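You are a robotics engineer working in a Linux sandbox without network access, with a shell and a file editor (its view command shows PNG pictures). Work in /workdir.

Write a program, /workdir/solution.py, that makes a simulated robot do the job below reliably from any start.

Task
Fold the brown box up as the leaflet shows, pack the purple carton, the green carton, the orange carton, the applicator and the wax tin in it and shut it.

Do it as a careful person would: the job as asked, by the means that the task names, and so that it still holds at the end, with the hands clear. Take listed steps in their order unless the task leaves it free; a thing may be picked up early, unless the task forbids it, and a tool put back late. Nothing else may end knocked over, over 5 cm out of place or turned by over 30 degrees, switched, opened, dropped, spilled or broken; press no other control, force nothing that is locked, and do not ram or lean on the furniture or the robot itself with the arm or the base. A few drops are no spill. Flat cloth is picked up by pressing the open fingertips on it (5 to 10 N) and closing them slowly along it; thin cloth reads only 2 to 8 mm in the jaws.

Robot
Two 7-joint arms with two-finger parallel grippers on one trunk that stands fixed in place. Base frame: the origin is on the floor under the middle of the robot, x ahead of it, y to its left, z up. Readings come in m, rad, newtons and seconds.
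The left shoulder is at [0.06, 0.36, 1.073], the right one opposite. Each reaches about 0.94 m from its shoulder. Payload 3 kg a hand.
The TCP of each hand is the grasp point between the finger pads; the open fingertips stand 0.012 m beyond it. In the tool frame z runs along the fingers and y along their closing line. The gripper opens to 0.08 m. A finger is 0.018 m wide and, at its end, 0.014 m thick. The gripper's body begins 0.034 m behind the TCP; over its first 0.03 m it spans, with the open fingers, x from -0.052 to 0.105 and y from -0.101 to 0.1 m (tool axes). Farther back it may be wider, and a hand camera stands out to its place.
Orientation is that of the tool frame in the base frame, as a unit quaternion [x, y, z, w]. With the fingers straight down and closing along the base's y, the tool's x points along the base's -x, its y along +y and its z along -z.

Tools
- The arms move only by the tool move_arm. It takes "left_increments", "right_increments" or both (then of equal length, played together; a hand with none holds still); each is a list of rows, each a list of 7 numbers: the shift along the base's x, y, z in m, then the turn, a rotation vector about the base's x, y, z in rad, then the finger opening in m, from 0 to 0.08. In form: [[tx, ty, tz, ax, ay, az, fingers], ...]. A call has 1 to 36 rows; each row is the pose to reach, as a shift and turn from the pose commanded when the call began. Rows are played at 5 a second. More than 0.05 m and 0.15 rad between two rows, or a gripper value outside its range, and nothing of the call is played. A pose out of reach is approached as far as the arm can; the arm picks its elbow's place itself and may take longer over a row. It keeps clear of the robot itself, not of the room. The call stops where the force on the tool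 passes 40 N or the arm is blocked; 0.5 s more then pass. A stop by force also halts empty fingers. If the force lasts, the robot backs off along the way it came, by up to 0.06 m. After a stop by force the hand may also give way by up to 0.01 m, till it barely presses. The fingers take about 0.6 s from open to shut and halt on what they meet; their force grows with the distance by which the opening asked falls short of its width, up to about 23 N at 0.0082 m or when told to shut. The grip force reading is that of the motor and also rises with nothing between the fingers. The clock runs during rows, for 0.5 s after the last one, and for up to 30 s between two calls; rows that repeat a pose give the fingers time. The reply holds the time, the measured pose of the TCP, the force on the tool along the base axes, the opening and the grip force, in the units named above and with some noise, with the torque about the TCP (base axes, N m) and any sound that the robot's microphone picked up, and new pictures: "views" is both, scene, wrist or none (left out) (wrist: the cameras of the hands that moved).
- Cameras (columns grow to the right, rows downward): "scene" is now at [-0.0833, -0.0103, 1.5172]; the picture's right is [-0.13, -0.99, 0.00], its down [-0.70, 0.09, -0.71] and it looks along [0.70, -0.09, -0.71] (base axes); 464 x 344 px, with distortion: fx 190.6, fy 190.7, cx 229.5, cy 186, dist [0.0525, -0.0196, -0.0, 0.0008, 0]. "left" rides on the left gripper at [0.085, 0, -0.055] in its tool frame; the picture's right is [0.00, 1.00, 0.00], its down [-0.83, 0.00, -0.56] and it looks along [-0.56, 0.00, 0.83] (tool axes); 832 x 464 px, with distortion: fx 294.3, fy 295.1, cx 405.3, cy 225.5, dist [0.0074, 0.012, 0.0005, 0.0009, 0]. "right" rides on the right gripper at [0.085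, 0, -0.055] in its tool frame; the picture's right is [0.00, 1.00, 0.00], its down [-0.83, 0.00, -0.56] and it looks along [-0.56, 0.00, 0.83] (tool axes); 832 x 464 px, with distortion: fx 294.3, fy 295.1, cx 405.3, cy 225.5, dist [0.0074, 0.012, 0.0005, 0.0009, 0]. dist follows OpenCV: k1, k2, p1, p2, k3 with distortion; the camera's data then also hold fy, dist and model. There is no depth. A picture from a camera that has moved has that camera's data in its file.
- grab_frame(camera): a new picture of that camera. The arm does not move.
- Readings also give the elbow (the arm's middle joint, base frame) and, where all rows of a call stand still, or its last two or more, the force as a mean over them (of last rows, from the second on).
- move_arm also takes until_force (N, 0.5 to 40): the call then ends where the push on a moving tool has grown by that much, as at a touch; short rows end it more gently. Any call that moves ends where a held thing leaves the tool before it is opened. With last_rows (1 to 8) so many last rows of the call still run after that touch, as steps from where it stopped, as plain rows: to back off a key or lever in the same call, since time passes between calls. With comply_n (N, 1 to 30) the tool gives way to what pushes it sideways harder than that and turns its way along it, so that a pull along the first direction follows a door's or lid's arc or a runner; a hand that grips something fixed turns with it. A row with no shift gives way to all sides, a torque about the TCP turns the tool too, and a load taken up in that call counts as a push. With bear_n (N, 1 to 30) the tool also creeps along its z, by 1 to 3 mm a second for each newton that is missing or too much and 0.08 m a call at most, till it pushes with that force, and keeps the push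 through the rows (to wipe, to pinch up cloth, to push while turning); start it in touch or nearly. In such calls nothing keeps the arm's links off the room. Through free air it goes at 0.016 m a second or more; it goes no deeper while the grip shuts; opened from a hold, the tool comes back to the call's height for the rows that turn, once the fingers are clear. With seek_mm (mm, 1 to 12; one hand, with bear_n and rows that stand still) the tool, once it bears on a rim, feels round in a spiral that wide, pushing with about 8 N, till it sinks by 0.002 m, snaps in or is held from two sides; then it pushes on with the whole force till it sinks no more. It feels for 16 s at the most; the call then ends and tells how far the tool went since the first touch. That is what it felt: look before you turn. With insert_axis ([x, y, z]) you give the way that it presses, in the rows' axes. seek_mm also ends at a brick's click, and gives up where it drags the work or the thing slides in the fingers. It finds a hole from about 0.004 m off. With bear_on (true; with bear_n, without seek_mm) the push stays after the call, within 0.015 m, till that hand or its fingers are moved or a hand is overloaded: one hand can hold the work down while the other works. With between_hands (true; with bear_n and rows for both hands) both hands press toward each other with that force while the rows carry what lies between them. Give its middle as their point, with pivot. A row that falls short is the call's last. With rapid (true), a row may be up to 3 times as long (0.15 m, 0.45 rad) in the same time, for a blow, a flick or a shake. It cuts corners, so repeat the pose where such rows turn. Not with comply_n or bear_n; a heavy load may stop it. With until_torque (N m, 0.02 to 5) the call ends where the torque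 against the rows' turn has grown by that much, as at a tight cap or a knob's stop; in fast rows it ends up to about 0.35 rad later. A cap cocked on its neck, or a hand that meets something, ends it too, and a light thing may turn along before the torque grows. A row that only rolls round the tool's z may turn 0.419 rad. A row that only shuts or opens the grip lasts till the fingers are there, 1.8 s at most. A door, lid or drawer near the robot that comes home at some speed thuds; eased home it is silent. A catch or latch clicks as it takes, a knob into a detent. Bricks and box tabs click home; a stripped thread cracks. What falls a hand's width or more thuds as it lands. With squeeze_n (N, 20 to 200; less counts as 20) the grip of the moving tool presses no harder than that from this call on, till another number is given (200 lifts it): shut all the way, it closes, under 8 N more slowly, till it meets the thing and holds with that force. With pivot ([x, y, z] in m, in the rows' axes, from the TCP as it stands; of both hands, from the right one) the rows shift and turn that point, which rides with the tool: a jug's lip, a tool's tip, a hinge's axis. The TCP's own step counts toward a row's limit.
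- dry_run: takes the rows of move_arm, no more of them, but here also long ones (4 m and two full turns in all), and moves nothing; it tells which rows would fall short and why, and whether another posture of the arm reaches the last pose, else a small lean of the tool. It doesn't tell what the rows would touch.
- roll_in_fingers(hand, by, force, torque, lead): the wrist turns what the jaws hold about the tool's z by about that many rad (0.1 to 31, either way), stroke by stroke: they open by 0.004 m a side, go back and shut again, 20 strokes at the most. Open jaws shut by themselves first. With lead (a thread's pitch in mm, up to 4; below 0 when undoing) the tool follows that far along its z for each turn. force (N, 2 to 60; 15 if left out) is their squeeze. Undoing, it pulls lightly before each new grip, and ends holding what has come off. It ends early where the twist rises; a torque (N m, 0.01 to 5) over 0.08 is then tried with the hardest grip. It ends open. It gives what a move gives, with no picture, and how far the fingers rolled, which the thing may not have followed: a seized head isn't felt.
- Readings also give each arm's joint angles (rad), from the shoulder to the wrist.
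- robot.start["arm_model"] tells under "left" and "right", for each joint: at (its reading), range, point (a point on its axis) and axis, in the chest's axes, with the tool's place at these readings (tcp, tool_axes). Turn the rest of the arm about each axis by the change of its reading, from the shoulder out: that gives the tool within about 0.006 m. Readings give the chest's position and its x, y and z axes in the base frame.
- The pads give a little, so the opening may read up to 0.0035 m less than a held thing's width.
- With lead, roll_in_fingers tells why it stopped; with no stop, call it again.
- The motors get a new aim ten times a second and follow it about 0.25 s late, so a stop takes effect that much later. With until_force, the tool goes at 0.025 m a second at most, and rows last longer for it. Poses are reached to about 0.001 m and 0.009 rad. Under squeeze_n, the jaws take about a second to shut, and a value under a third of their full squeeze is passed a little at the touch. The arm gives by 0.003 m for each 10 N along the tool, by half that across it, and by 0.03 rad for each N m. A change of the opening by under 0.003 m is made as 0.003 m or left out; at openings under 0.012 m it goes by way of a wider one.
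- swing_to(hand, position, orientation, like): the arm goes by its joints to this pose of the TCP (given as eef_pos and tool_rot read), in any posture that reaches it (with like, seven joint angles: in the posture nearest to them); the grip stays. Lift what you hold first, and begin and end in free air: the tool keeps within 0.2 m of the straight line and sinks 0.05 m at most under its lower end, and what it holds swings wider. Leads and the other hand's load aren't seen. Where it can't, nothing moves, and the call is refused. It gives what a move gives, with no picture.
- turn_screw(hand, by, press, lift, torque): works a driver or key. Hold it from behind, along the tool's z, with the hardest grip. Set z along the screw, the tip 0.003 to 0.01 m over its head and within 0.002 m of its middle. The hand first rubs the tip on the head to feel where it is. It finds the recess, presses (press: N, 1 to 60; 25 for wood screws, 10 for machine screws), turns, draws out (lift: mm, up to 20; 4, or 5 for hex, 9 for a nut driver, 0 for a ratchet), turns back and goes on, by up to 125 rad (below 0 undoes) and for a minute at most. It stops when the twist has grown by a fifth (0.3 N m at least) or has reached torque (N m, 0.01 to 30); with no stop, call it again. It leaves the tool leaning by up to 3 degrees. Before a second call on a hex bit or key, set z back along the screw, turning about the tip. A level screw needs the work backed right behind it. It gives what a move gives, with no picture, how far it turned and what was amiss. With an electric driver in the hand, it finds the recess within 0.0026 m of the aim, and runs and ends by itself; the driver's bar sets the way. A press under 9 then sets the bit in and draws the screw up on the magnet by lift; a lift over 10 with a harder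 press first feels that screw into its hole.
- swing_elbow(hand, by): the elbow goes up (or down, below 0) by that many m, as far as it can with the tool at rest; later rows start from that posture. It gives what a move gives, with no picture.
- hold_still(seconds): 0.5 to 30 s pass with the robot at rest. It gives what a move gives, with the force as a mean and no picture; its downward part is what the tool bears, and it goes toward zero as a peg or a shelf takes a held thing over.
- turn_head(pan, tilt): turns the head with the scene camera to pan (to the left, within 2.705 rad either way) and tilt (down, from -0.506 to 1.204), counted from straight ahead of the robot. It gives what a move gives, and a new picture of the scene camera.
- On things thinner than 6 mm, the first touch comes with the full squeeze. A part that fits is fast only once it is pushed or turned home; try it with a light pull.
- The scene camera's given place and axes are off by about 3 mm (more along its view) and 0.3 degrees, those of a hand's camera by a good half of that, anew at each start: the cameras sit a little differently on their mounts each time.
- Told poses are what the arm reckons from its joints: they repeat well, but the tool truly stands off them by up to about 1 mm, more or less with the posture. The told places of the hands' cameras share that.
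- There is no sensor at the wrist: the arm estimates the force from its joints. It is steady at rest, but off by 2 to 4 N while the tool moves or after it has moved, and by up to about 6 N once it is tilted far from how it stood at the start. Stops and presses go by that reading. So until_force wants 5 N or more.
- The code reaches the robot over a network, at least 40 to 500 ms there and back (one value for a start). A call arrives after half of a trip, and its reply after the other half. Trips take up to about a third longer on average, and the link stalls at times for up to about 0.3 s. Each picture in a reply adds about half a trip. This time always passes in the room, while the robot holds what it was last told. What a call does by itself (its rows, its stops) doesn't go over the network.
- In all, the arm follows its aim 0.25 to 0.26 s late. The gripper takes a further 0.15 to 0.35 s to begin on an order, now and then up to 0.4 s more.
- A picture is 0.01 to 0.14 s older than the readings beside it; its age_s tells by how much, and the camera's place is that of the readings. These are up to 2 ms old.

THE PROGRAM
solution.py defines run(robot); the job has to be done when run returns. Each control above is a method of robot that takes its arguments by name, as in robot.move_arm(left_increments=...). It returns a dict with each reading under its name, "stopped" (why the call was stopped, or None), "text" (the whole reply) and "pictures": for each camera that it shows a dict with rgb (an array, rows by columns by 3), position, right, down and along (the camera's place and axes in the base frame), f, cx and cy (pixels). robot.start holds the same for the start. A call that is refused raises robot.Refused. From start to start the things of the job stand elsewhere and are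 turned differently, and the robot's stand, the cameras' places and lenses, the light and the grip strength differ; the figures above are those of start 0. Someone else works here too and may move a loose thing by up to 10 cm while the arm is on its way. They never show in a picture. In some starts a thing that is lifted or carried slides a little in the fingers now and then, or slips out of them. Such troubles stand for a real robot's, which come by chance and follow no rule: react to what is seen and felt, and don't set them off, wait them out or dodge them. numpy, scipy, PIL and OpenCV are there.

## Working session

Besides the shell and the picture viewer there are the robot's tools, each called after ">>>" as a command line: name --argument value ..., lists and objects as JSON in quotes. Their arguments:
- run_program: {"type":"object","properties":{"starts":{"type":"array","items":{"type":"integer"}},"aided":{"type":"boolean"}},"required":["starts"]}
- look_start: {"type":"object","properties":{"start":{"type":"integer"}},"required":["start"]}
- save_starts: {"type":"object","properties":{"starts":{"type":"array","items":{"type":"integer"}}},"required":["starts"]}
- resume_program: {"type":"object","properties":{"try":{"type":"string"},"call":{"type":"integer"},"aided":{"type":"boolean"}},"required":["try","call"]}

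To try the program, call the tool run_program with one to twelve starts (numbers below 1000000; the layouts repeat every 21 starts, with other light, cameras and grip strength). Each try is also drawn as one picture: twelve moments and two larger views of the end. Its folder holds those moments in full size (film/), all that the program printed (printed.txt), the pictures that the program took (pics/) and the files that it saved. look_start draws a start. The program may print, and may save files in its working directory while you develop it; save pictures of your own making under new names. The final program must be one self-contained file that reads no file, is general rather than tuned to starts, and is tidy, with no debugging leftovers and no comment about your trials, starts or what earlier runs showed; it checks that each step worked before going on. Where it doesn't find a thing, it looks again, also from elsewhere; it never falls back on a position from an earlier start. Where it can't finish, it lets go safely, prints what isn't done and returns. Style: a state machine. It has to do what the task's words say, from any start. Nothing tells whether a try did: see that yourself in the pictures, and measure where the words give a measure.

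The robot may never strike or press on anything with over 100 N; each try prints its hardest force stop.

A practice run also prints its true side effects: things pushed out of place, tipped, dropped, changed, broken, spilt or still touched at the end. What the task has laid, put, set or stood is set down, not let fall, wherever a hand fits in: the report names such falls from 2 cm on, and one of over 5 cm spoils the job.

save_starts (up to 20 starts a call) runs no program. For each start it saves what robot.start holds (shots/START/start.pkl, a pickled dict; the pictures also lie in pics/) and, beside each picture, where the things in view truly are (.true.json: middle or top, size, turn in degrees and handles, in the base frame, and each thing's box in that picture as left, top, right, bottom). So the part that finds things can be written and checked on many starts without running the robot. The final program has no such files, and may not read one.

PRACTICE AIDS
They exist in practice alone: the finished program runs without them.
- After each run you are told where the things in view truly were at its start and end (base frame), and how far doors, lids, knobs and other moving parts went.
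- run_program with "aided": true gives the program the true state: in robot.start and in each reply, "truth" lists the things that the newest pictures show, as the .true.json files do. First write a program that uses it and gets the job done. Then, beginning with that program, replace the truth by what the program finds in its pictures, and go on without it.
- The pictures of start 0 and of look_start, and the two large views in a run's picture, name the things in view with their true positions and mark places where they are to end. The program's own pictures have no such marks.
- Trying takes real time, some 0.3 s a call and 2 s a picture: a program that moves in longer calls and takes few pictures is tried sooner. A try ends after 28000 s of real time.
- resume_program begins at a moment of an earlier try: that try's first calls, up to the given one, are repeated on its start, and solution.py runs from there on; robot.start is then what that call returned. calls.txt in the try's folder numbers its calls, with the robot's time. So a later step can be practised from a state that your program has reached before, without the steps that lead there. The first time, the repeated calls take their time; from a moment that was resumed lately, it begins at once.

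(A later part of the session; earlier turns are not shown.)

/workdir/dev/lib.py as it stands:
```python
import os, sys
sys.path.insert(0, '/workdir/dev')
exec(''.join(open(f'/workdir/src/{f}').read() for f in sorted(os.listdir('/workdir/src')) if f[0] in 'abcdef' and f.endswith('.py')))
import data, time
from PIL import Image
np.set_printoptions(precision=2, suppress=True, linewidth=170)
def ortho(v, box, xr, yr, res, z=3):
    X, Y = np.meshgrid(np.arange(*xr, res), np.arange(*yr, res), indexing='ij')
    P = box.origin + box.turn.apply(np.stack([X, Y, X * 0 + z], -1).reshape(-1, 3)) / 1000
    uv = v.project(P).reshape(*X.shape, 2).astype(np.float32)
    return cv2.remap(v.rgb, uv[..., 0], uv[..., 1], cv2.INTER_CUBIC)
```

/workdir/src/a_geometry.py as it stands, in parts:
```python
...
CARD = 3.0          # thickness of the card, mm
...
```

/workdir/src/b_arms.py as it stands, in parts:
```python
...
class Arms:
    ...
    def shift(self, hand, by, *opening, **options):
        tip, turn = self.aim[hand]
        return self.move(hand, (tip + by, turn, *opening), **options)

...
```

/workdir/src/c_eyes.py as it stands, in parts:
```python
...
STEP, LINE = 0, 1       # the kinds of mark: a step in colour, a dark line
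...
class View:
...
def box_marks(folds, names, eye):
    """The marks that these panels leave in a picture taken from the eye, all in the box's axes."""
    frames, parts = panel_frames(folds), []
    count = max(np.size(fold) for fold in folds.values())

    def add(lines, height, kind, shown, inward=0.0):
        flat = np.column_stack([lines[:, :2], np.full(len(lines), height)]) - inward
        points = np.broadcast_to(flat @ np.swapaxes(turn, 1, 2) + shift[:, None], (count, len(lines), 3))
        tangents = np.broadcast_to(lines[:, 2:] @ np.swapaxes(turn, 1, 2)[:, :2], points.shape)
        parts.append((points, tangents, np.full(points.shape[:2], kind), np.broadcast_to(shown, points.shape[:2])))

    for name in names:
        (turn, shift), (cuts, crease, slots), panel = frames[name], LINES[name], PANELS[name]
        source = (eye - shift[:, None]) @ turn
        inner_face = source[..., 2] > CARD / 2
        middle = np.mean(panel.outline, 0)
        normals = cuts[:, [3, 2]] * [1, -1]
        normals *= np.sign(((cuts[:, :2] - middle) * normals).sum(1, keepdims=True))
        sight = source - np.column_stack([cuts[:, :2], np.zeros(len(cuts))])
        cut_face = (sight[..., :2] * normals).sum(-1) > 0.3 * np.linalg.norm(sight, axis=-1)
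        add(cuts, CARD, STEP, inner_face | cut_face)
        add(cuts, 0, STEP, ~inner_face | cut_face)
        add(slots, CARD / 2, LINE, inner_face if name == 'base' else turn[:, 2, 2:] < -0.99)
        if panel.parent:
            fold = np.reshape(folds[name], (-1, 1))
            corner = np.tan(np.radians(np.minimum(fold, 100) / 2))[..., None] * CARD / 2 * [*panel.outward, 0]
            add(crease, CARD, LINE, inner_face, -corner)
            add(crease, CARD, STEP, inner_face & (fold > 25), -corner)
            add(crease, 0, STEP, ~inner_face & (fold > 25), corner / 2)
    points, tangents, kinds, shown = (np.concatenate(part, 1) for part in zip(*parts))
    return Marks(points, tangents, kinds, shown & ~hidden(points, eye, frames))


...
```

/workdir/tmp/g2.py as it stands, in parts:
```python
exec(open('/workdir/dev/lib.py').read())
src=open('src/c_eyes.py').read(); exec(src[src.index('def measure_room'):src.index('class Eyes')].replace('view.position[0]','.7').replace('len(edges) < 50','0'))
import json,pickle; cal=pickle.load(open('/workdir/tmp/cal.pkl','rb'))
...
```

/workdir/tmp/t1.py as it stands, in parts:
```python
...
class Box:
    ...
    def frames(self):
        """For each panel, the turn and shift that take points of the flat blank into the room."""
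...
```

```bash
cd /workdir && cat src/e_pack.py src/f_job.py
```

```text
# ---------------------------------------------------------------------------- packing

PLACES = {'purple carton': (-52, -25), 'green carton': (48, 40), 'orange carton': (-2, -22),
          'applicator': (50, -34), 'wax tin': (-40, 45)}
RELAY = (20, -170)      # where the left hand passes goods on to the right one
Grasp = collections.namedtuple('Grasp', 'hand tip turn opening pitch height')


def hand_outline(opening):
    """Points on the underside of a hand, from its fingertips in the tool's axes."""
    points = [(x, y, 47) for x in (-24, 0, 24) for y in np.linspace(-103, 103, 37)]
    points += [(x, y, up) for x, up in ((-52, 57), (70, 62), (89, 62), (108, 62)) for y in (-17, 17)]
    points += [(x, s * (opening / 2 + y), up) for x in (-9, 9) for s in (-1, 1)
               for y, up in ((0, 0), (7, 0), (14, 0), (20, 24), (26, 32))]
    return np.array(points) * [0.001, 0.001, -0.001]


def height_under(points, box, goods):
    """The height of the box's walls or of the goods under the points."""
    x, y, _ = np.moveaxis((points - box.origin) @ box.turn.as_matrix() * 1000, -1, 0)
    within, around = (np.abs(x) < 98) & (np.abs(y) < 81), (np.abs(x) < 105) & (y > -95) & (y < 95)
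    heights = np.where(around & ~within, TABLE + 0.055, TABLE + CARD / 1000)
    for good in goods:
        local = (points - good.foot) @ turn_about(UP, good.yaw).as_matrix() * 1000
        over = (np.abs(local[..., :2]) < np.array(good.size[:2]) / 2 + 1.5).all(-1)
        heights = np.maximum(heights, over * (good.foot[2] + good.size[2] / 1000))
    return heights


def plan_grasp(hand, good, box, others):
    """The plainest grasp across the good that is in reach and clear of the rest, or None.

    The right hand grasps from straight above, as it must in the box. The left one may lean.
    """
    if hand == RIGHT and good.foot[1] > 0.07:
        return None
    leans, round_good = hand == LEFT, good.name == TIN
    if round_good:
        yaws = [(yaw, 0) for yaw in range(0, 360, 15)]
    else:
        skews = (0, -15, 15, -30, 30, -40, 40) if leans else (0,)
        yaws = [(good.yaw + end + skew, skew) for end in (0, 180) for skew in skews]
    options = []
    for yaw, skew in yaws:
        twist = abs(wrap(math.radians(yaw + 180) - WRIST_MIDDLE[hand]))
        options += [(pitch + 2 * abs(roll) + height + 0.6 * abs(skew) + 4 * twist, yaw, skew, pitch, roll, height)
                    for pitch in (range(0, 46, 5) if leans else [0])
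                    for roll in (range(-15, 16, 3) if leans and not round_good else [0])
                    for height in (9, 12) if twist < 2.6]
    for _, yaw, skew, pitch, roll, height in sorted(options):
        turn = (Rot.from_euler('ZY', [yaw, -pitch], degrees=True) * tool_turn(-UP, [1, 0, 0])
                * Rot.from_euler('x', roll, degrees=True))
        tip = good.foot + UP * height / 1000 + turn.apply(UP * 0.004 * sind(pitch))
        opening = good.size[1] / cosd(skew) + 18 * abs(tand(skew)) + 14
        if stretch(hand, tip, turn) < REACH + 0.002:
            points = tip + turn.apply(hand_outline(opening))
            if (points[:, 2] - height_under(points, box, others)).min() > 0.002:
                return Grasp(hand, tip, turn, min(opening, 80), pitch, tip[2] - good.foot[2])
    return None


def plan_place(good, grasp, box, packed):
    """The free spot in the box nearest to the good's own place; if none is free, one on top of others."""
    length, width, height = good.size
    turn = tool_turn(-UP, box.way(0, 1, 0))
    spots = np.array(PLACES[good.name]) + np.mgrid[-120:121:3, -90:91:3].reshape(2, -1).T
    spots = spots[(np.abs(spots) < [88 - width / 2, 78 - length / 2]).all(1)]
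    feet = box.origin + box.turn.apply(np.column_stack([spots, np.zeros(len(spots))])) / 1000
    sole = np.mgrid[-0.5:0.5:5j, -0.5:0.5:9j, 0:1].reshape(3, -1).T * [width, length, 0] / 1000
    under = height_under(feet[:, None] + box.turn.apply(sole), box, packed)
    feet[:, 2] = under.max(1)
    hand = feet[:, None] + UP * grasp.height + turn.apply(hand_outline(width + 6))
    borne = (under > feet[:, 2:] - 0.003).mean(1)
    clear = (hand[..., 2] - height_under(hand, box, packed)).min(1) > 0
    cost = (np.linalg.norm(spots - PLACES[good.name], axis=1) + 300 * (feet[:, 2] > TABLE + 0.005) + 500 * (1 - borne)
            + 1000 * ~clear + 2000 * (feet[:, 2] + height / 1000 > TABLE + 0.052))
    return feet[np.argmin(cost)], turn


class Packer:
    """Picks goods up and sets them down."""

    def __init__(self, arms, eyes):
        self.arms, self.eyes = arms, eyes

    def approach(self, good, grasp, box, others):
        """Looks at the good from close by. Gives it with the grasp for where it lies now."""
        hand = grasp.hand
        self.arms.park(OTHER[hand])
        for _ in range(3):
            self.arms.travel(hand, grasp.tip - grasp.turn.apply(UP * 0.07), grasp.turn, 80)
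            seen = self.eyes.find_good(good.name, [self.eyes.view(hand)], box, good.foot)
            grasp = seen and plan_grasp(hand, seen, box, others)
            if not grasp:
                break
            if np.linalg.norm(seen.foot - good.foot) < 0.012:
                return seen, grasp
            good = seen
        raise Setback(f'the {good.name} is not where it was')

    def pick(self, good, grasp):
        arms, hand, back = self.arms, grasp.hand, -grasp.turn.apply(UP)
        arms.must(hand, *[(grasp.tip + back * 0.045, grasp.turn, grasp.opening)] * 3)
        if not arms.move(hand, (grasp.tip, grasp.turn), step=0.004, until_force=10):
            raise Setback(f'the fingers met something beside the {good.name}')
        arms.set_jaws(hand, 0)
        if not 0.5 * good.size[1] < arms.gap(hand) < good.size[1] + 8:
            raise Setback(f'the {good.name} is not between the fingers')
        self.carry(good, hand, (grasp.tip + back * 0.03, grasp.turn), step=0.01)

    def carry(self, good, hand, *waypoints, **options):
        """Moves with the good. If it slides in the fingers, the move goes on; if it is lost, it ends."""
        for _ in range(3):
            arrived = self.arms.move(hand, *waypoints, laden=True, **options)
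            if self.arms.gap(hand) < 0.4 * good.size[1]:
                raise Setback(f'the {good.name} slipped out')
            if arrived:
                return
            waypoints = waypoints[-1:]
        raise Setback(f'the {good.name} could not be carried')

    def put(self, good, grasp, foot, turn, height, room):
        """Carries the good over at this height and lowers it until it touches down."""
        arms, hand, tip = self.arms, grasp.hand, foot + UP * grasp.height
        here, here_turn = arms.aim[hand]
        height = max(height + grasp.height, here[2])
        self.carry(good, hand, (np.array([*here[:2], height]), here_turn))
        self.carry(good, hand, (np.array([*tip[:2], height]), turn), step=0.03)
        self.note('over', good)
        arms.move(hand, (tip - UP * 0.003, turn), step=0.003, laden=True, until_force=7)
        self.note('down', good)
        if arms.gap(hand) > 0.4 * good.size[1] and arms.tip(hand)[2] > tip[2] + 0.012:
            self.carry(good, hand, (np.array([*tip[:2], height]), turn), step=0.02)
            return False
        tip = arms.tip(hand)
        arms.must(hand, *[(tip, turn, good.size[1] + room)] * 4, (tip - turn.apply(UP * 0.03), turn),
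                  (tip + UP * 0.11, turn), step=0.02)
        return True

    def pack(self, good, grasp, box, others):
        """The right hand puts the good in the box, the left one where the right can take it."""
        good, grasp = self.approach(good, grasp, box, others)
        self.pick(good, grasp)
        if grasp.hand == RIGHT:
            if self.put(good, grasp, *plan_place(good, grasp, box, others), TABLE + 0.068, 6):
                return
        turn = tool_turn(box.way(0, sind(grasp.pitch), -cosd(grasp.pitch)),
                         box.way(0, -1 if grasp.hand == LEFT and grasp.pitch <= 10 else 1, 0))
        for x in (0, 55, -55):
            if self.put(good, grasp, box.point(RELAY[0] + x, RELAY[1], 0), turn, TABLE + 0.045, 12):
                return
        raise Setback(f'no room to set the {good.name} down')

    def note(self, tag, good):
        pass


# ---------------------------------------------------------------------------- the job

class State(enum.Enum):
    SURVEY = 'find the blank'
    SIDES = 'fold the sides up'
    EARS = 'fold the ears in'
    INNER = 'raise the inner wall'
    FRONT = 'raise the front wall'
    LOCK = 'lock the front wall with its tabs'
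    FLAP = "fold the lid's flap"
    WINGS = "fold the lid's wings"
    BACK = 'raise the back wall'
    PACK = 'pack the goods'
    SHUT = 'shut the lid'
    DONE = 'done'


class Job:
    """The state machine. Each state's method makes at most one move and gives the next state.

    After each move the box is looked at, and the state judges the outcome from what is seen.
    """

    VISITS = {State.SURVEY: 4, State.SIDES: 50, State.EARS: 20, State.INNER: 40, State.FRONT: 12, State.LOCK: 10,
              State.FLAP: 40, State.WINGS: 40, State.BACK: 16, State.PACK: 40, State.SHUT: 10}

    def __init__(self, robot):
        self.arms = Arms(robot)
        self.hands = Hands(self.arms)
        self.eyes = Eyes(self.arms)
        self.packer = Packer(self.arms, self.eyes)
        self.state = State.SURVEY
        self.box = None
        self.due = None         # the look that the last move calls for
        self.pressed = False    # whether the lid has been pressed home since it was last swung

    def run(self):
        visits, trouble = collections.Counter(), ''
        while self.state is not State.DONE and visits[self.state] < self.VISITS[self.state]:
            visits[self.state] += 1
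            try:
                if trouble:
                    trouble = ''
                    self.hands.retreat()
                if self.due:
                    self.box, self.due = self.eyes.look(self.box, *self.due), None
                self.state = getattr(self, self.state.name.lower())()
            except Setback as setback:
                trouble = f' ({setback})'
                self.hands.note(f'lost SETBACK {setback}')
        for step in (self.hands.retreat, lambda: self.arms.park(LEFT), lambda: self.arms.park(RIGHT)):
            with contextlib.suppress(Setback):
                step()
        if self.state is not State.DONE:
            left = list(State)[list(State).index(self.state):-1]
            print(f'Could not {self.state.value}{trouble}. Not done: ' + '; '.join(state.value for state in left) + '.')

    def expect(self, focus, *moved):
        """Notes which panels the coming move will fold, and the Y at which to look afterwards."""
        self.due = focus, moved

    def fold_of(self, name):
        return self.box.folds[name]

    # ---- keeping the box where the hands can work on it

    def workplace(self, front, rear):
        """The place by the table's edge with that many mm free towards the tray and the towel."""
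        room = self.eyes.room
        x = room.edge + (0.11 if room.edge < 0.545 else 0.10)
        tray, towel = (p[np.abs(p[:, 0] - x) < 0.11, 1] for p in (room.tray, room.towel))
        y = max(-0.19, towel.max(initial=-1) + rear / 1000)
        return Box(x, min(y, tray.min(initial=1) - front / 1000), math.pi, self.box.folds)

    def bring_to(self, goal, focus, inward=25, sideways=20, askew=6):
        """Carries the box to the goal if it has strayed too far. Tells whether it did."""
        off = goal.local(self.box.origin)
        if abs(off[0]) < inward and abs(off[1]) < sideways and abs(math.degrees(wrap(self.box.yaw - goal.yaw))) < askew:
            return False
        self.expect(focus)
        self.hands.carry(self.box, goal)
        self.box = goal
        return True

    def bend_on(self, name, focus, most, stand=60, overfold=None):
        """The next stroke on a panel, chosen by how far it stands up."""
        crease = Crease(self.box, name)
        overhang = crease.point(crease.width, 0)[0] < self.eyes.room.edge - 0.02
        self.expect(focus, name)
        if crease.fold < 3.8 and not overhang:
            self.hands.pry(crease)
        elif crease.fold < stand:
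            self.hands.bend(crease, most, overhang)
        else:
            self.hands.overfold(crease, overfold)

    def fold_held(self, move, name, most):
        """One hand holds the sheet down while the other makes the move."""
        hold = HOLDS[name]
        worker = OTHER[hold.hand]
        self.expect(0, name)
        self.arms.park(worker)
        self.hands.press_sheet(self.box, hold)
        move(worker, self.box, name, most)
        self.arms.park(worker)
        self.hands.stop_pressing(hold.hand)

    # ---- the states

    def survey(self):
        self.box = self.eyes.survey()
        self.expect(0)
        return State.SIDES

    def sides(self):
        if self.fold_of('near side') > 52 and self.bring_to(self.workplace(230, 385), 0):
            return State.SIDES
        for side in SIDES:
            if self.fold_of(side) < 19:
                self.bend_on(side, 0, 66)
            elif self.fold_of(side) < 79:
                self.fold_held(self.hands.push_side, side, 147)
            else:
                continue
            return State.SIDES
        return State.EARS

    def ears(self):
        for ear in BACK_EARS + FRONT_EARS:
            least, most = (40, 105) if ear in BACK_EARS else (72, 138)
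            if self.fold_of(ear) < least:
                if not self.bring_to(self.workplace(230, 385), 0, 12, 12, 4):
                    self.fold_held(self.hands.sweep_ear, ear, most)
                return State.EARS
        return State.INNER

    def inner(self):
        if Crease(self.box, 'ridge').fold >= 50:
            return State.FRONT
        if not self.bring_to(self.workplace(230, 385), -70):
            self.bend_on('ridge', -70, 130)
        return State.INNER

    def front(self):
        if self.fold_of('front') > 20:
            return State.LOCK
        if not self.bring_to(self.workplace(200, 385), -70, 12, 12, 4):
            self.expect(-70, 'front', 'ridge')
            self.hands.press_back_ears(self.box)
            self.hands.pull_front(self.box)
            self.hands.stop_pressing(RIGHT)
        return State.FRONT

    def lock(self):
        if self.hands.clicked and self.fold_of('front') > 80:
            self.expect(150)
            self.box.folds.update(ridge=90.0, inner=90.0)
            if self.hands.press_ridge(self.box) < 57.5:
                return State.FLAP
            self.hands.clicked = False
            return State.LOCK
        self.expect(-70, 'front', 'ridge', 'inner', *BACK_EARS)
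        self.hands.roll_front(self.box)
        self.box.folds.update(dict.fromkeys(['front', 'ridge', 'inner', *SIDES, *FRONT_EARS], 90.0))
        return State.LOCK

    def flap(self):
        if self.fold_of('flap') >= 99:
            return State.WINGS
        if not self.bring_to(self.workplace(130, 425), 220):
            self.bend_on('flap', 220, 140, overfold=178)
        return State.FLAP

    def wings(self):
        for wing in WINGS:
            if self.fold_of(wing) < 40:
                if not self.bring_to(self.workplace(130, 400), 220):
                    self.bend_on(wing, 220, 95)
                return State.WINGS
        return State.BACK

    def back(self):
        slope = self.fold_of('back') + self.fold_of('lid')
        if slope > 24:
            self.expect(-50)
            return State.PACK
        if self.bring_to(self.workplace(215, 350), 150, 12, 12, 4):
            return State.BACK
        lacking = [ear for ear in BACK_EARS if self.fold_of(ear) < 76]
        self.expect(100, *lacking or ['back', 'lid'])
        self.arms.park(RIGHT)
        self.hands.grip_near_side(self.box, -30, 18)
        for ear in lacking:
            self.hands.tuck_ear(self.box, ear)
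        if not lacking and slope < 9:
            self.hands.lift_lid(self.box)
        elif not lacking:
            self.hands.raise_back(self.box)
        self.hands.release_near_side()
        return State.BACK

    def pack(self):
        self.expect(-50)
        goods = self.eyes.find_goods(self.box)
        loose = [good for good in goods if not self.box.holds(good.foot)]
        if not loose:
            self.expect(100)
            return State.SHUT
        loose.sort(key=lambda good: np.linalg.norm(good.foot - self.box.point(*RELAY, 0)))
        for hand in (RIGHT, LEFT):
            for good in loose:
                others = [other for other in goods if other is not good]
                grasp = plan_grasp(hand, good, self.box, others)
                if grasp:
                    self.packer.pack(good, grasp, self.box, others)
                    return State.PACK
        raise Setback(f'the {loose[0].name} is out of reach')

    def shut(self):
        gape = 180 - self.fold_of('back') - self.fold_of('lid')
        if gape < 10 and self.pressed:
            return State.DONE
        self.expect(0, 'back', 'lid')
        if gape < 25:
            self.pressed = self.hands.press_lid(self.box) < 58.5
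            self.box.folds.update(back=90.0, lid=90.0 if self.pressed else 75.0)
        elif (slope := self.hands.shut_lid(self.box)) > 160:
            self.box.folds.update(dict.fromkeys(['back', *WINGS, *BACK_EARS], 90.0), lid=slope - 90)
        else:
            self.box.folds.update(back=60.0, lid=25.0)
        return State.SHUT


def run(robot):
    Job(robot).run()
```

```bash
cd /workdir && cat src/z_dev.py; cat dev/r.sh dev/l.sh; cat tmp/o1.py; cat tmp/watch.py
```

```text
# ============================================================================ DEV SHIM
import json, traceback, time
np.set_printoptions(precision=3, suppress=True, linewidth=160)
TRUE_NAME = {'near side': 'right side', 'far side': 'left side', 'near front ear': 'right front ear', 'near back ear': 'right back ear',
             'far front ear': 'left front ear', 'far back ear': 'left back ear', 'front': 'front wall', 'ridge': 'wall top', 'inner': 'inner wall',
             'back': 'back wall', 'lid': 'lid', 'flap': 'lid flap', 'near wing': 'right lid wing', 'far wing': 'left lid wing'}
SHORT = dict(zip(TRUE_NAME, 'RS LS RFE RBE LFE LBE FW WT IW BW LID FL RW LW'.split()))
class Dev:
    things = {}; fresh = {}; pics = []; folds = dict.fromkeys(HINGED, 0.0); shown = dict(folds); t = 0; job = None; room = None
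def log(*a):
    with open('log.txt', 'a') as f: print(f'{Dev.t:5.0f}', *a, file=f)
def take(rep):
    Dev.t = rep.get('time_s', Dev.t)
    for t in rep.get('truth', []) or []:
        old = Dev.things.get(t['name'])
        if old and t['name'] in list(GOODS) + ['blue goods tray'] and np.linalg.norm(np.subtract(old['centre'], t['centre'])) > 0.003:
            log('   moved', t['name'], old['centre'], '->', t['centre'], t['yaw'], t['tilt'])
        Dev.things[t['name']] = Dev.fresh[t['name']] = t
    for n, tn in TRUE_NAME.items():
        if 'brown box ' + tn in Dev.things: Dev.folds[n] = Dev.things['brown box ' + tn]['now']
def true_box():
    if 'brown box' not in Dev.things: return None
    b = Dev.things['brown box']; box = Box(*b['centre'][:2], math.radians(b['yaw']), Dev.folds)
    P, Q = [[0, 0]], [b['centre'][:2]]
    F = panel_frames(Dev.folds)
    for n, tn in TRUE_NAME.items():
        t = Dev.fresh.get('brown box ' + tn)
        if t and n in MIDDLE:
            R, s = F[n]; P.append((R[0] @ [*MIDDLE[n], 1.5] + s[0])[:2] / 1000); Q.append(t['centre'][:2])
    if len(P) > 3 and 'brown box' in Dev.fresh and Dev.folds['lid'] < 20:
        P, Q = np.array(P), np.array(Q); p, q = P - P.mean(0), Q - Q.mean(0)
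        yaw = math.atan2((p[:, 0] * q[:, 1] - p[:, 1] * q[:, 0]).sum(), (p * q).sum())
        o = Q.mean(0) - Rot.from_euler('z', yaw).as_matrix()[:2, :2] @ P.mean(0)
        box = Box(*o, yaw, Dev.folds)
    return box
MIDDLE = {'near side': (128, 0), 'far side': (-128, 0), 'front': (0, -118), 'back': (0, 118), 'lid': (0, 230.75), 'ridge': (0, -148), 'flap': (0, 339.5)}
def describe(box):
    ch = ' '.join(f'{SHORT[n]}={v:.0f}' for n, v in box.folds.items() if abs(v - Dev.shown[n]) > 1.5)
    Dev.shown.update({n: v for n, v in box.folds.items() if abs(v - Dev.shown[n]) > 1.5})
    return f'({box.origin[0]:.3f},{box.origin[1]:.3f},{math.degrees(wrap(box.yaw - math.pi)):+.1f}) {ch}'
def record(kind, **more):
    with open('looks.jsonl', 'a') as f:
        f.write(json.dumps({'kind': kind, 't': Dev.t, 'pics': Dev.pics, 'things': Dev.fresh, 'folds': Dev.folds, **more}) + '\n')
    Dev.pics = []
def dump(box): return box and [*map(float, box.origin[:2]), float(box.yaw), dict(box.folds)]
class Spy:
    def __init__(self, robot): self.r = robot; self.start = robot.start; self.Refused = robot.Refused; self.calls = 0
    def __getattr__(self, name):
        def call(**kw):
            rep = getattr(self.r, name)(**kw); self.calls += 1
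            if name != 'grab_frame' and not Dev.pics: Dev.fresh = {}
            take(rep)
            if name == 'grab_frame': Dev.pics.append([kw['camera'], [float(v) for v in rep['pictures'][kw['camera']]['position']]])
            if rep['stopped'] and 'as was asked' not in rep['stopped']: log('   STOP', rep['stopped'][:75])
            for l in rep['text'].split('\n'):
                if any(w in l.lower() for w in ('sound', 'click', 'heard', 'thud')): log('   SOUND', l[:120])
            return rep
        return call
_arrived = Arms.arrived
def arrived(self, hand):
    ok = _arrived(self, hand)
    if not ok:
        (tip, turn), (aim, aim_turn) = self.pose(hand), self.aim[hand]
        log('   short', hand, aim, f'by {np.linalg.norm(tip - aim):.3f} {(turn * aim_turn.inv()).magnitude():.2f} stretch {stretch(hand, aim, aim_turn):.3f} F', self.force(hand).round(), [f.name for f in traceback.extract_stack()[-7:-2]][:4], self.reply[hand + '_joint angles'])
    return ok
Arms.arrived = arrived
_park = Arms.park
def park(self, hand):
    _park(self, hand); q = np.array(self.reply[hand + '_joint angles'])
    if np.abs(q - Dev.parked.get(hand, 9)).max() > 0.3: Dev.parked[hand] = q; log('   parked', hand, q.round(2))
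Arms.park = park; Dev.parked = {}
def traced(name):
    f = getattr(Hands, name)
    def g(self, *a, **k):
        log(name, *[x for x in a if isinstance(x, (str, int, float))], *[f'fold {x.fold:.0f} w {x.width}' for x in a if isinstance(x, Crease)], f'call {self.arms.robot.calls}')
        r = f(self, *a, **k)
        if r is not None: log('   ->', r)
        return r
    setattr(Hands, name, g)
for _n in 'pry bend overfold push_side carry sweep_ear tuck_ear pull_front roll_front press_ridge lift_lid raise_back shut_lid press_lid tuck_flap'.split(): traced(_n)
_step_off = Hands.step_off
def step_off(self, crease):
    A = self.arms; f = A.force(RIGHT); roll = self.roll_of(crease); g = A.gap(RIGHT)
    log(f'   end roll {roll:.1f} inset {-(crease.local(A.tip(RIGHT))[0] - (g / 2 + 9) * cosd(roll)):.1f} gap {g:.1f} grip {A.grip(RIGHT):.0f} F {f @ crease.outward:.0f},{f[2]:.0f}')
    _step_off(self, crease)
Hands.step_off = step_off
_level = Hands.level
def level(self, crease, gap, table, force):
    ok = _level(self, crease, gap, table, force)
    log(f'   level table {table:.2f} roll {self.roll_of(crease):.2f} high {self.height_of(crease, gap / 2) - table:.2f} F {self.arms.force(RIGHT)[2]:.0f} e {(crease.point(crease.width, 0)[0] - Dev.job.eyes.room.edge) * 1000:.0f}')
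    return ok
Hands.level = level
def note(self, tag):
    if tag.startswith('lost'): return log('  ', tag[:150])
    if not Dev.things: return log('  ', tag, self.arms.force(RIGHT).round(), self.arms.force(LEFT).round())
    take(self.arms.robot.r.grab_frame(camera='scene'))
    log('  ', tag, describe(true_box()), Dev.things['brown box']['tilt'], self.arms.force(RIGHT).round(), self.arms.force(LEFT).round())
Hands.note = note
def errors(box, names):
    t = true_box()
    if t is None: return ''
    e, y = t.local(box.origin), math.degrees(wrap(box.yaw - t.yaw))
    out = f' E({e[0]:.1f},{e[1]:.1f},{y:.1f})' if np.abs(e).max() > 1.6 or abs(y) > 0.5 else ''
    return out + ''.join(f' E:{SHORT[n]}{box.folds[n] - t.folds[n]:+.0f}' for n in HINGED if abs(box.folds[n] - t.folds[n]) > (2.5 if n in names else 6)
                         and not (t.folds['front'] > 80 and n in FRONT_EARS + ['ridge', 'inner']))
_track = BoxFit.track
def track(self, moved):
    prior = dump(self.box); ok = _track(self, moved)
    record('box', prior=prior, moved=list(moved), true=dump(true_box()), est=dump(self.box), ok=bool(ok), mount=list(Dev.job.eyes.mount[RIGHT]))
    log('   box' if ok else '   NOBOX', describe(true_box() or self.box) + errors(self.box, moved), f'q{self.quality(PANELS):.2f}')
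    return ok
BoxFit.track = track
_survey = Eyes.survey
def survey(self):
    box = _survey(self); room = self.room
    record('survey', true=dump(true_box()), est=dump(box), mount=list(self.mount[RIGHT]))
    log(f'room edge {room.edge:.3f} tray {room.tray.min(0)} {room.tray.max(0)} towel {room.towel[:, 1].max(initial=-1):.3f} mount {(self.mount[RIGHT] * 1000).round(1)}', describe(box) + errors(box, []))
    return box
Eyes.survey = survey
def good_text(g):
    if g is None: return 'None'
    t = Dev.fresh.get(g.name); out = f'{g.name[:3]}({g.foot[0]:.3f},{g.foot[1]:.3f},{wrap(g.yaw, 180):.0f})' + ('S' if g.size != GOODS[g.name] else '')
    if t:
        e = (g.foot - t['centre'])[:2] * 1000; y = 0 if g.name == TIN else wrap(g.yaw - t['yaw'], 180)
        if np.abs(e).max() > 2.5 or abs(y) > 4 or t['tilt'] > 4: out += f"E({e[0]:.0f},{e[1]:.0f},{y:.0f},t{t['tilt']})"
    return out
_find_goods = Eyes.find_goods
def find_goods(self, box):
    try: goods = _find_goods(self, box)
    finally: record('goods')
    log('   goods', *[good_text(g) for g in goods if 'E(' in good_text(g)], 'in:', *[f'{g.name[:3]}{box.local(g.foot)[:2].round()}' for g in goods if box.holds(g.foot)][-5:] if sum(box.holds(g.foot) for g in goods) > 4 else [sum(box.holds(g.foot) for g in goods)])
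    return goods
Eyes.find_goods = find_goods
_find_good = Eyes.find_good
def find_good(self, name, views, box, near=None):
    g = _find_good(self, name, views, box, near)
    if near is not None: record('good', name=name); log('   hover', good_text(g))
    return g
Eyes.find_good = find_good
_pick = Packer.pick
def pick(self, good, grasp):
    log('pick', good.name, grasp.hand, f'pitch {grasp.pitch} open {grasp.opening:.0f} call {self.arms.robot.calls}'); Dev.hand = grasp.hand
    _pick(self, good, grasp)
Packer.pick = pick
def pnote(self, tag, good):
    A, h = self.arms, Dev.hand; out = f'gap {A.gap(h):.1f} z {(A.tip(h)[2] - TABLE) * 1000:.0f} F {A.force(h)[2]:.0f}'
    if Dev.things:
        take(A.robot.r.grab_frame(camera=h)); t = Dev.things[good.name]; tip, turn = A.pose(h)
        out += f" in hand {(turn.inv().apply(np.array(t['centre']) - tip) * 1000).round()} tilt {t['tilt']}"
    log('  ', tag, out)
Packer.note = pnote
def run(robot):
    take(robot.start); job = Dev.job = Job(Spy(robot))
    try: job.run(); print('END', job.state, Dev.t); log('END', job.state)
    except Exception as e:
        log(traceback.format_exc()[-900:]); print('FAILED', repr(e)[:200])
def restore(job, run, t):
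    """the state of the job as it was before time t in an earlier run"""
    import sys; sys.path.insert(0, '/workdir/dev'); import data
    L = data.looks(run); last = [l for l in L if l['t'] <= t and l['kind'] == 'box'][-1]; first = [l for l in L if l['kind'] == 'survey'][-1]
    job.eyes.mount[RIGHT] = np.array(last['mount']); job.box = Box(*last['est']); Dev.folds.update(last['folds']); Dev.things.update(last['things'])
    job.eyes.room = measure_room([View(data.picture(f)) for f in first['files'][:-5] + first['files'][-2:]])
    job.hands.clicked = job.box.folds['front'] > 80
#!/bin/bash
# r.sh RUN T STATE UNTIL [extra.py]: builds a solution that goes on from time T of RUN
cd /workdir
cat > tmp/resume.py <<F

def run(robot):
    take(robot.start); job = Dev.job = Job(Spy(robot))
    restore(job, '$1', $2); job.state = State.$3
    if '$4' != 'DONE': job.VISITS[State.$4] = 0
    setup(job)
    try: job.run(); print('END', job.state, Dev.t); log('END', job.state)
    except Exception as e:
        log(traceback.format_exc()[-900:]); print('FAILED', repr(e)[:200])
def setup(job): pass
F
[ -n "$5" ] && cat $5 >> tmp/resume.py
src/build.sh dev tmp/resume.py
python3 dev/c.py $1 $(($2-3)) $(($2+3))
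#!/bin/bash
# l.sh RUN from to : compact log
awk -v a=${2:-0} -v b=${3:-99999} '$1+0>=a && $1+0<=b' /workdir/runs/$1/log.txt | grep -v "^  File\|^    [a-z]\|level\|end roll" | sed -E 's/ call [0-9]+//; s/stopped in row/row/; s/the force on the tool passed its limit.*/40N/; s/ q(0\.[89][0-9]|1\.[0-9]+)$//; s/ +/ /g' | awk '{ if ($2=="box") {$1=""; $2=""; printf " |%s", $0} else printf "\n%s", $0 } END {print ""}' | cut -c1-${W:-200}
exec(open('/workdir/dev/lib.py').read()); exec(open('/workdir/dev/over.py').read())
L=data.looks(sys.argv[1]); l=L[int(sys.argv[2])]
vs=[View(data.picture(f),np.array(l['mount'])) for f in l['files']]
t=Box(*l['true']); print('true',l['true'][:3],'est',l['est'][:3],{k:round(v) for k,v in l['est'][3].items()})
f=BoxFit(vs,t); print('q true',f.quality(PANELS)); f.polish(); print('polished',f.quality(PANELS), f.pose())
print({n:round(f.quality([n]),2) for n in PANELS})
side_by_side([overlay(v,f.box) for v in vs])

_follow = Arms.follow
def chunked(names, n):
    def follow(self, waypoints, **k):
        caller = [f.name for f in traceback.extract_stack()[-5:-1]]
        if not any(c in names for c in caller) or 'travel' in caller or len(waypoints) > 1: return _follow(self, waypoints, **k)
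        (h, w), = waypoints.items()
        for i in range(0, len(w), n):
            ok = _follow(self, {h: w[i:i + n]}, **k)
            take(self.robot.r.grab_frame(camera='scene')); take(self.robot.r.grab_frame(camera=h))
            b = true_box(); F = Dev.folds
            log(f'   w{i}', ' '.join(f'{SHORT[x]}={F[x]:.0f}' for x in WATCH), 'tip', b.local(self.tip(h)).round(), f'gap {self.gap(h):.0f} grip {self.grip(h):.0f} F', b.turn.inv().apply(self.force(h)).round())
            if not ok: return False
        return True
    Arms.follow = follow
```

```bash
cd /workdir && ls runs | tail -12; python3 tmp/o1.py 078 1; cat dev/over.py; cat dev/data.py
```

```text
072_start5
073_start5
074_start1
074_start12
074_start21
074_start3
074_start5
074_start8
075_start1
076_start1
077_start3
078_start3
true [0.678, -0.28, -3.0543261909900767] est [0.6769443, -0.28156369999999836, 3.2344520750491994] {'front': 89, 'ridge': 108, 'inner': 93, 'back': 90, 'lid': 90, 'flap': 95, 'near side': 90, 'near wing': 83, 'near front ear': 97, 'near back ear': 86, 'far side': 88, 'far wing': 90, 'far front ear': 96, 'far back ear': 87}
q true 0.3369249051384483
polished 0.43534709971438174 [ 0.68 -0.28 -3.05]
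{'base': np.float64(0.0), 'front': np.float64(0.25), 'ridge': np.float64(0.28), 'inner': np.float64(0.54), 'back': np.float64(0.26), 'lid': np.float64(1.53), 'flap': np.float64(-0.48), 'near side': np.float64(0.29), 'near wing': np.float64(-0.45), 'near front ear': np.float64(0.05), 'near back ear': np.float64(0.17), 'far side': np.float64(0.64), 'far wing': np.float64(-0.36), 'far front ear': np.float64(0.29), 'far back ear': np.float64(0.0)}
def overlay(v,box,names=None,crop=None,k=3):
    names=names or PANELS
    m=box_marks(box.folds,names,box.local(v.position)); P=box.origin+box.turn.apply(m.points[m.shown])/1000; T=box.turn.apply(m.tangents[m.shown])
    sc=v.match(P,T,m.kinds[m.shown])[0]; uv=v.project(P)
    im=cv2.resize(v.rgb,None,fx=k,fy=k,interpolation=cv2.INTER_CUBIC)
    for (u,w),s in zip(uv,sc): cv2.circle(im,(int((u+.5)*k),int((w+.5)*k)),2,(0,255,0) if s>.5 else (255,0,0) if s<-.2 else (0,0,255),-1)
    lo=np.maximum(uv.min(0)-15,0).astype(int)*k; hi=(uv.max(0)+15).astype(int)*k
    return im[lo[1]:hi[1],lo[0]:hi[0]]
def side_by_side(ims,f='/workdir/tmp/a.png'):
    h=max(i.shape[0] for i in ims); Image.fromarray(np.hstack([np.pad(i,((0,h-i.shape[0]),(0,0),(0,0))) for i in ims])).save(f)
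"""looks of earlier runs with their pictures"""
import json, glob, numpy as np
from PIL import Image
def looks(run):
    d = sorted(glob.glob(f'/workdir/runs/{run}*'))[0]
    meta = [(f, json.load(open(f))) for f in sorted(glob.glob(d + '/pics/*.json')) if 'true' not in f]
    out, k = [], 0
    for l in open(d + '/looks.jsonl'):
        L = json.loads(l); L['files'] = []
        for cam, pos in L['pics']:
            while not (cam in meta[k][0].split('/')[-1] and np.abs(np.subtract(meta[k][1]['position'], pos)).max() < 2e-4): k += 1
            L['files'].append(meta[k][0].replace('.json', '.png')); k += 1
        out.append(L)
    return out
def picture(f):
    c = json.load(open(f.replace('.png', '.json'))); c['rgb'] = np.array(Image.open(f).convert('RGB')); return c
```

View /workdir/tmp/a.png

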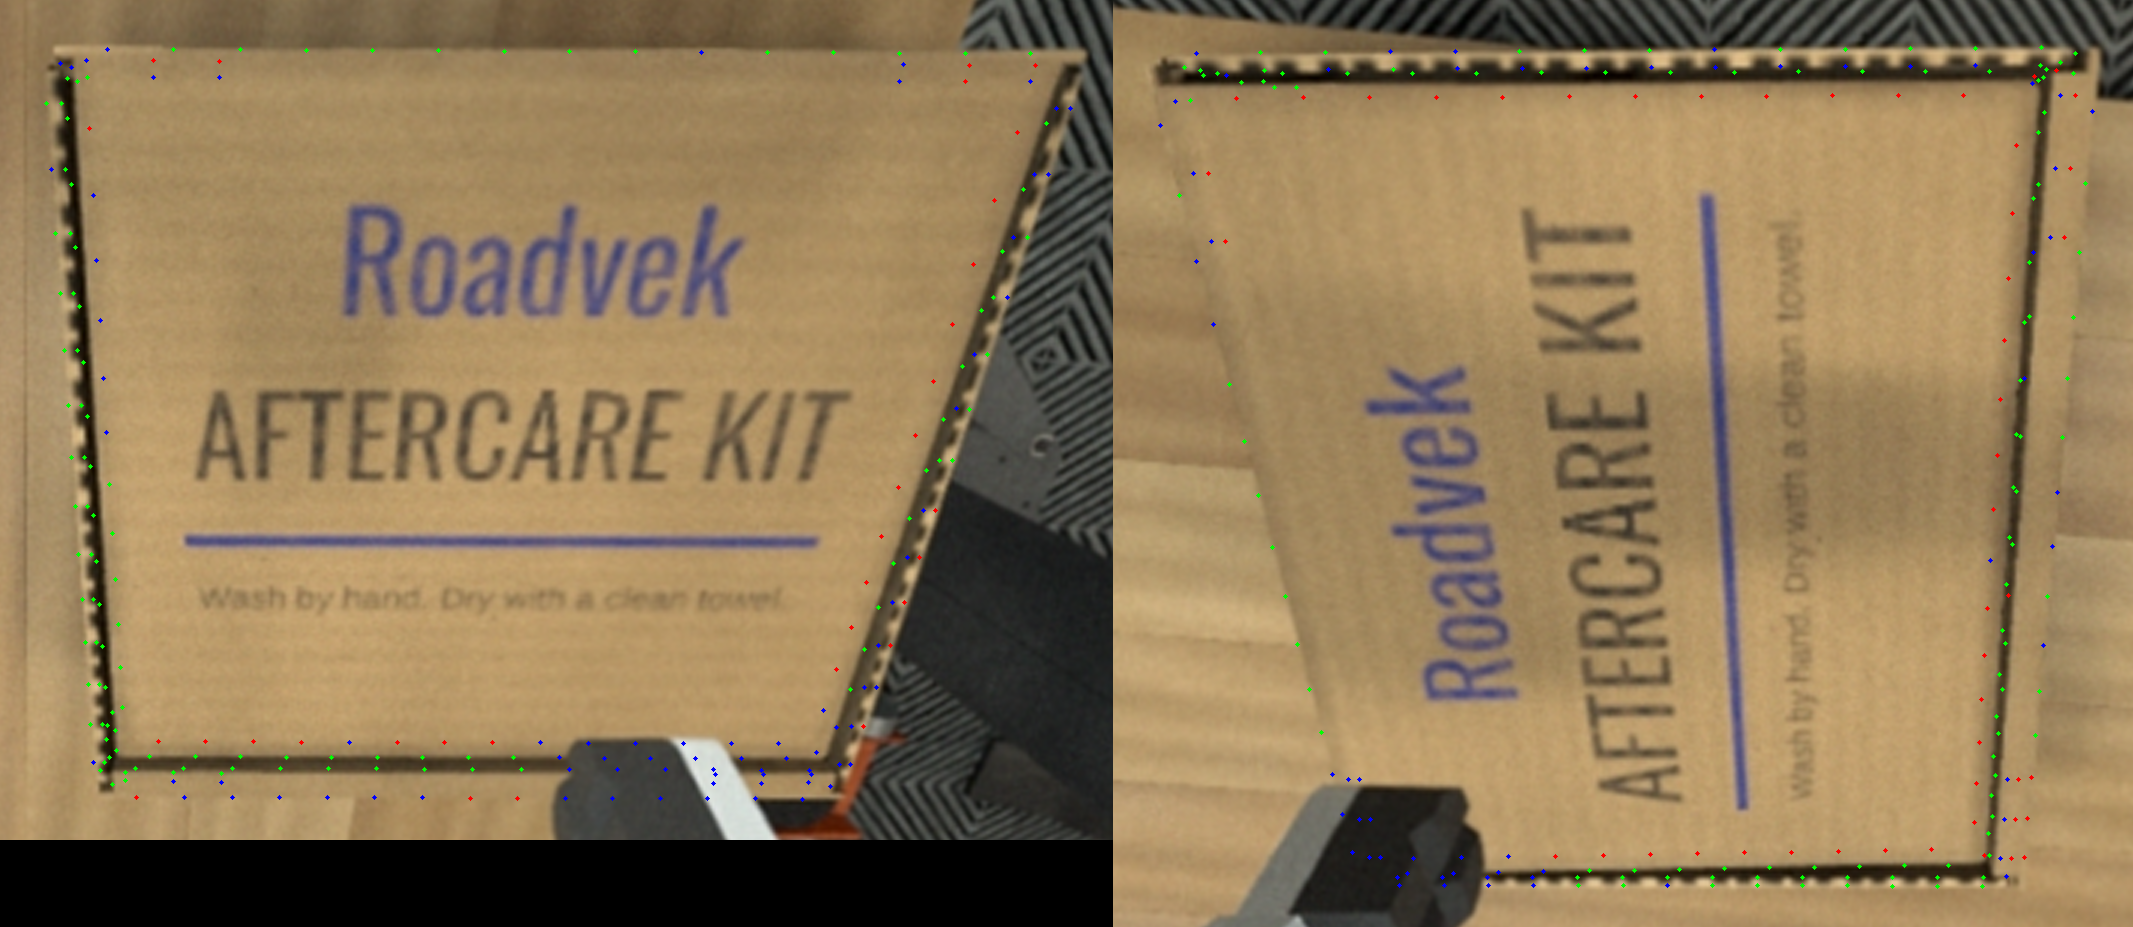

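```bash
cd /workdir && python3 - <<'E'
import re
p='src/c_eyes.py'; s=open(p).read()
old="""            add(crease, CARD, LINE, inner_face, -corner)
            add(crease, CARD, STEP, inner_face & (fold > 25), -corner)
"""
new="""            groove = inner_face & (sources[panel.parent][..., 2] > CARD / 2)
            add(crease, CARD, LINE, groove, -corner)
            add(crease, CARD, STEP, groove & (fold > 25), -corner)
"""
assert old in s; s=s.replace(old,new)
old="""        source = (eye - shift[:, None]) @ turn
        inner_face = source[..., 2] > CARD / 2
"""
new="""        inner_face = sources[name][..., 2] > CARD / 2
"""
assert old in s; s=s.replace(old,new)
s=s.replace("sight = source - np.column_stack","sight = sources[name] - np.column_stack")
old="""    count = max(np.size(fold) for fold in folds.values())
"""
new="""    sources = {name: (eye - shift[:, None]) @ turn for name, (turn, shift) in frames.items()}
    count = max(np.size(fold) for fold in folds.values())
"""
assert old in s; s=s.replace(old,new)
open(p,'w').write(s)
E
cat dev/lib.py; cat tmp/v7.py; python3 tmp/o1.py 078 1
```

```text
import os, sys
sys.path.insert(0, '/workdir/dev')
exec(''.join(open(f'/workdir/src/{f}').read() for f in sorted(os.listdir('/workdir/src')) if f[0] in 'abcdef' and f.endswith('.py')))
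import data, time
from PIL import Image
np.set_printoptions(precision=2, suppress=True, linewidth=170)
def ortho(v, box, xr, yr, res, z=3):
    X, Y = np.meshgrid(np.arange(*xr, res), np.arange(*yr, res), indexing='ij')
    P = box.origin + box.turn.apply(np.stack([X, Y, X * 0 + z], -1).reshape(-1, 3)) / 1000
    uv = v.project(P).reshape(*X.shape, 2).astype(np.float32)
    return cv2.remap(v.rgb, uv[..., 0], uv[..., 1], cv2.INTER_CUBIC)
exec(open('/workdir/dev/lib.py').read())
import pickle,re; cal=pickle.load(open('/workdir/tmp/cal.pkl','rb'))
SH=dict(zip(['near side','far side','near front ear','near back ear','far front ear','far back ear','front','ridge','inner','back','lid','flap','near wing','far wing'],'RS LS RFE RBE LFE LBE FW WT IW BW LID FL RW LW'.split()))
run=sys.argv[1]; m,pose=cal[run]; L=data.looks(run)
ops=[(int(l.split()[0]),l.split()[1:]) for l in open(f'runs/{run}/log.txt') if re.match(r' *\d+ [a-z]',l) and 'call' in l]
box=Box(*pose); t0=L[1]['t']; prev=Box(*L[1]['true'])
for i,l in enumerate(L):
    if i<2 or l['kind']!='box' or (i>52 and i<len(L)-2): continue
    tb=Box(*l['true']); V=[View(data.picture(f),m) for f in l['files']]
    done=[o for t,o in ops if t0-1<=t<l['t']-1]; t0=l['t']; moved=[]; op=done[-1][0] if done else ''
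    if op in('pry','bend','overfold'):
        w=done[-1][done[-1].index('w')+1]; F=prev.folds
        moved=['ridge'] if w=='58.5' else ['near side' if F['near side']<70 else 'far side'] if w=='53' else ['flap' if F['flap']<92 else 'near wing' if F['near wing']<40 else 'far wing']
    if op=='push_side': moved=[' '.join(done[-1][2:4])]
    if op=='sweep_ear': moved=[' '.join(done[-1][2:5])]
    if op=='carry': box=Box(*tb.origin[:2]+.003,math.pi,box.folds)
    if op=='pull_front': moved=['front','ridge']
    if op=='roll_front': moved=['front','ridge','inner',*BACK_EARS]; box.folds.update(dict.fromkeys(['front','ridge','inner',*SIDES,*FRONT_EARS],90.))
    if op=='tuck_ear': moved=BACK_EARS
    if op in('lift_lid','raise_back','shut_lid'): moved=['back','lid']
    if op=='shut_lid': box.folds.update(dict.fromkeys(['back','lid','flap',*WINGS,*BACK_EARS],90.))
    [v.marks for v in V]; t=time.time(); f=BoxFit(V,box); ok=f.track(moved); box=f.box; e=tb.local(box.origin)
    print(i,op,ok,f'{e[0]:.1f} {e[1]:.1f} {math.degrees(wrap(box.yaw-tb.yaw)):.1f} q {f.quality(PANELS):.2f} {f.quality(family(*moved)) if moved else 0:.2f}',*[f'{SH[n]}={tb.folds[n]:.0f}{box.folds[n]-tb.folds[n]:+.0f}' for n in HINGED if abs(box.folds[n]-tb.folds[n])>2.5],f'{time.time()-t:.1f}s',flush=True); prev=tb
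true [0.678, -0.28, -3.0543261909900767] est [0.6769443, -0.28156369999999836, 3.2344520750491994] {'front': 89, 'ridge': 108, 'inner': 93, 'back': 90, 'lid': 90, 'flap': 95, 'near side': 90, 'near wing': 83, 'near front ear': 97, 'near back ear': 86, 'far side': 88, 'far wing': 90, 'far front ear': 96, 'far back ear': 87}
q true 0.6441111521677928
polished 0.8217142924174174 [ 0.68 -0.28 -3.05]
{'base': np.float64(0.0), 'front': np.float64(0.24), 'ridge': np.float64(0.3), 'inner': np.float64(0.53), 'back': np.float64(0.27), 'lid': np.float64(1.53), 'flap': np.float64(0.0), 'near side': np.float64(0.32), 'near wing': np.float64(0.0), 'near front ear': np.float64(0.04), 'near back ear': np.float64(0.18), 'far side': np.float64(0.63), 'far wing': np.float64(0.0), 'far front ear': np.float64(0.28), 'far back ear': np.float64(-0.0)}
```

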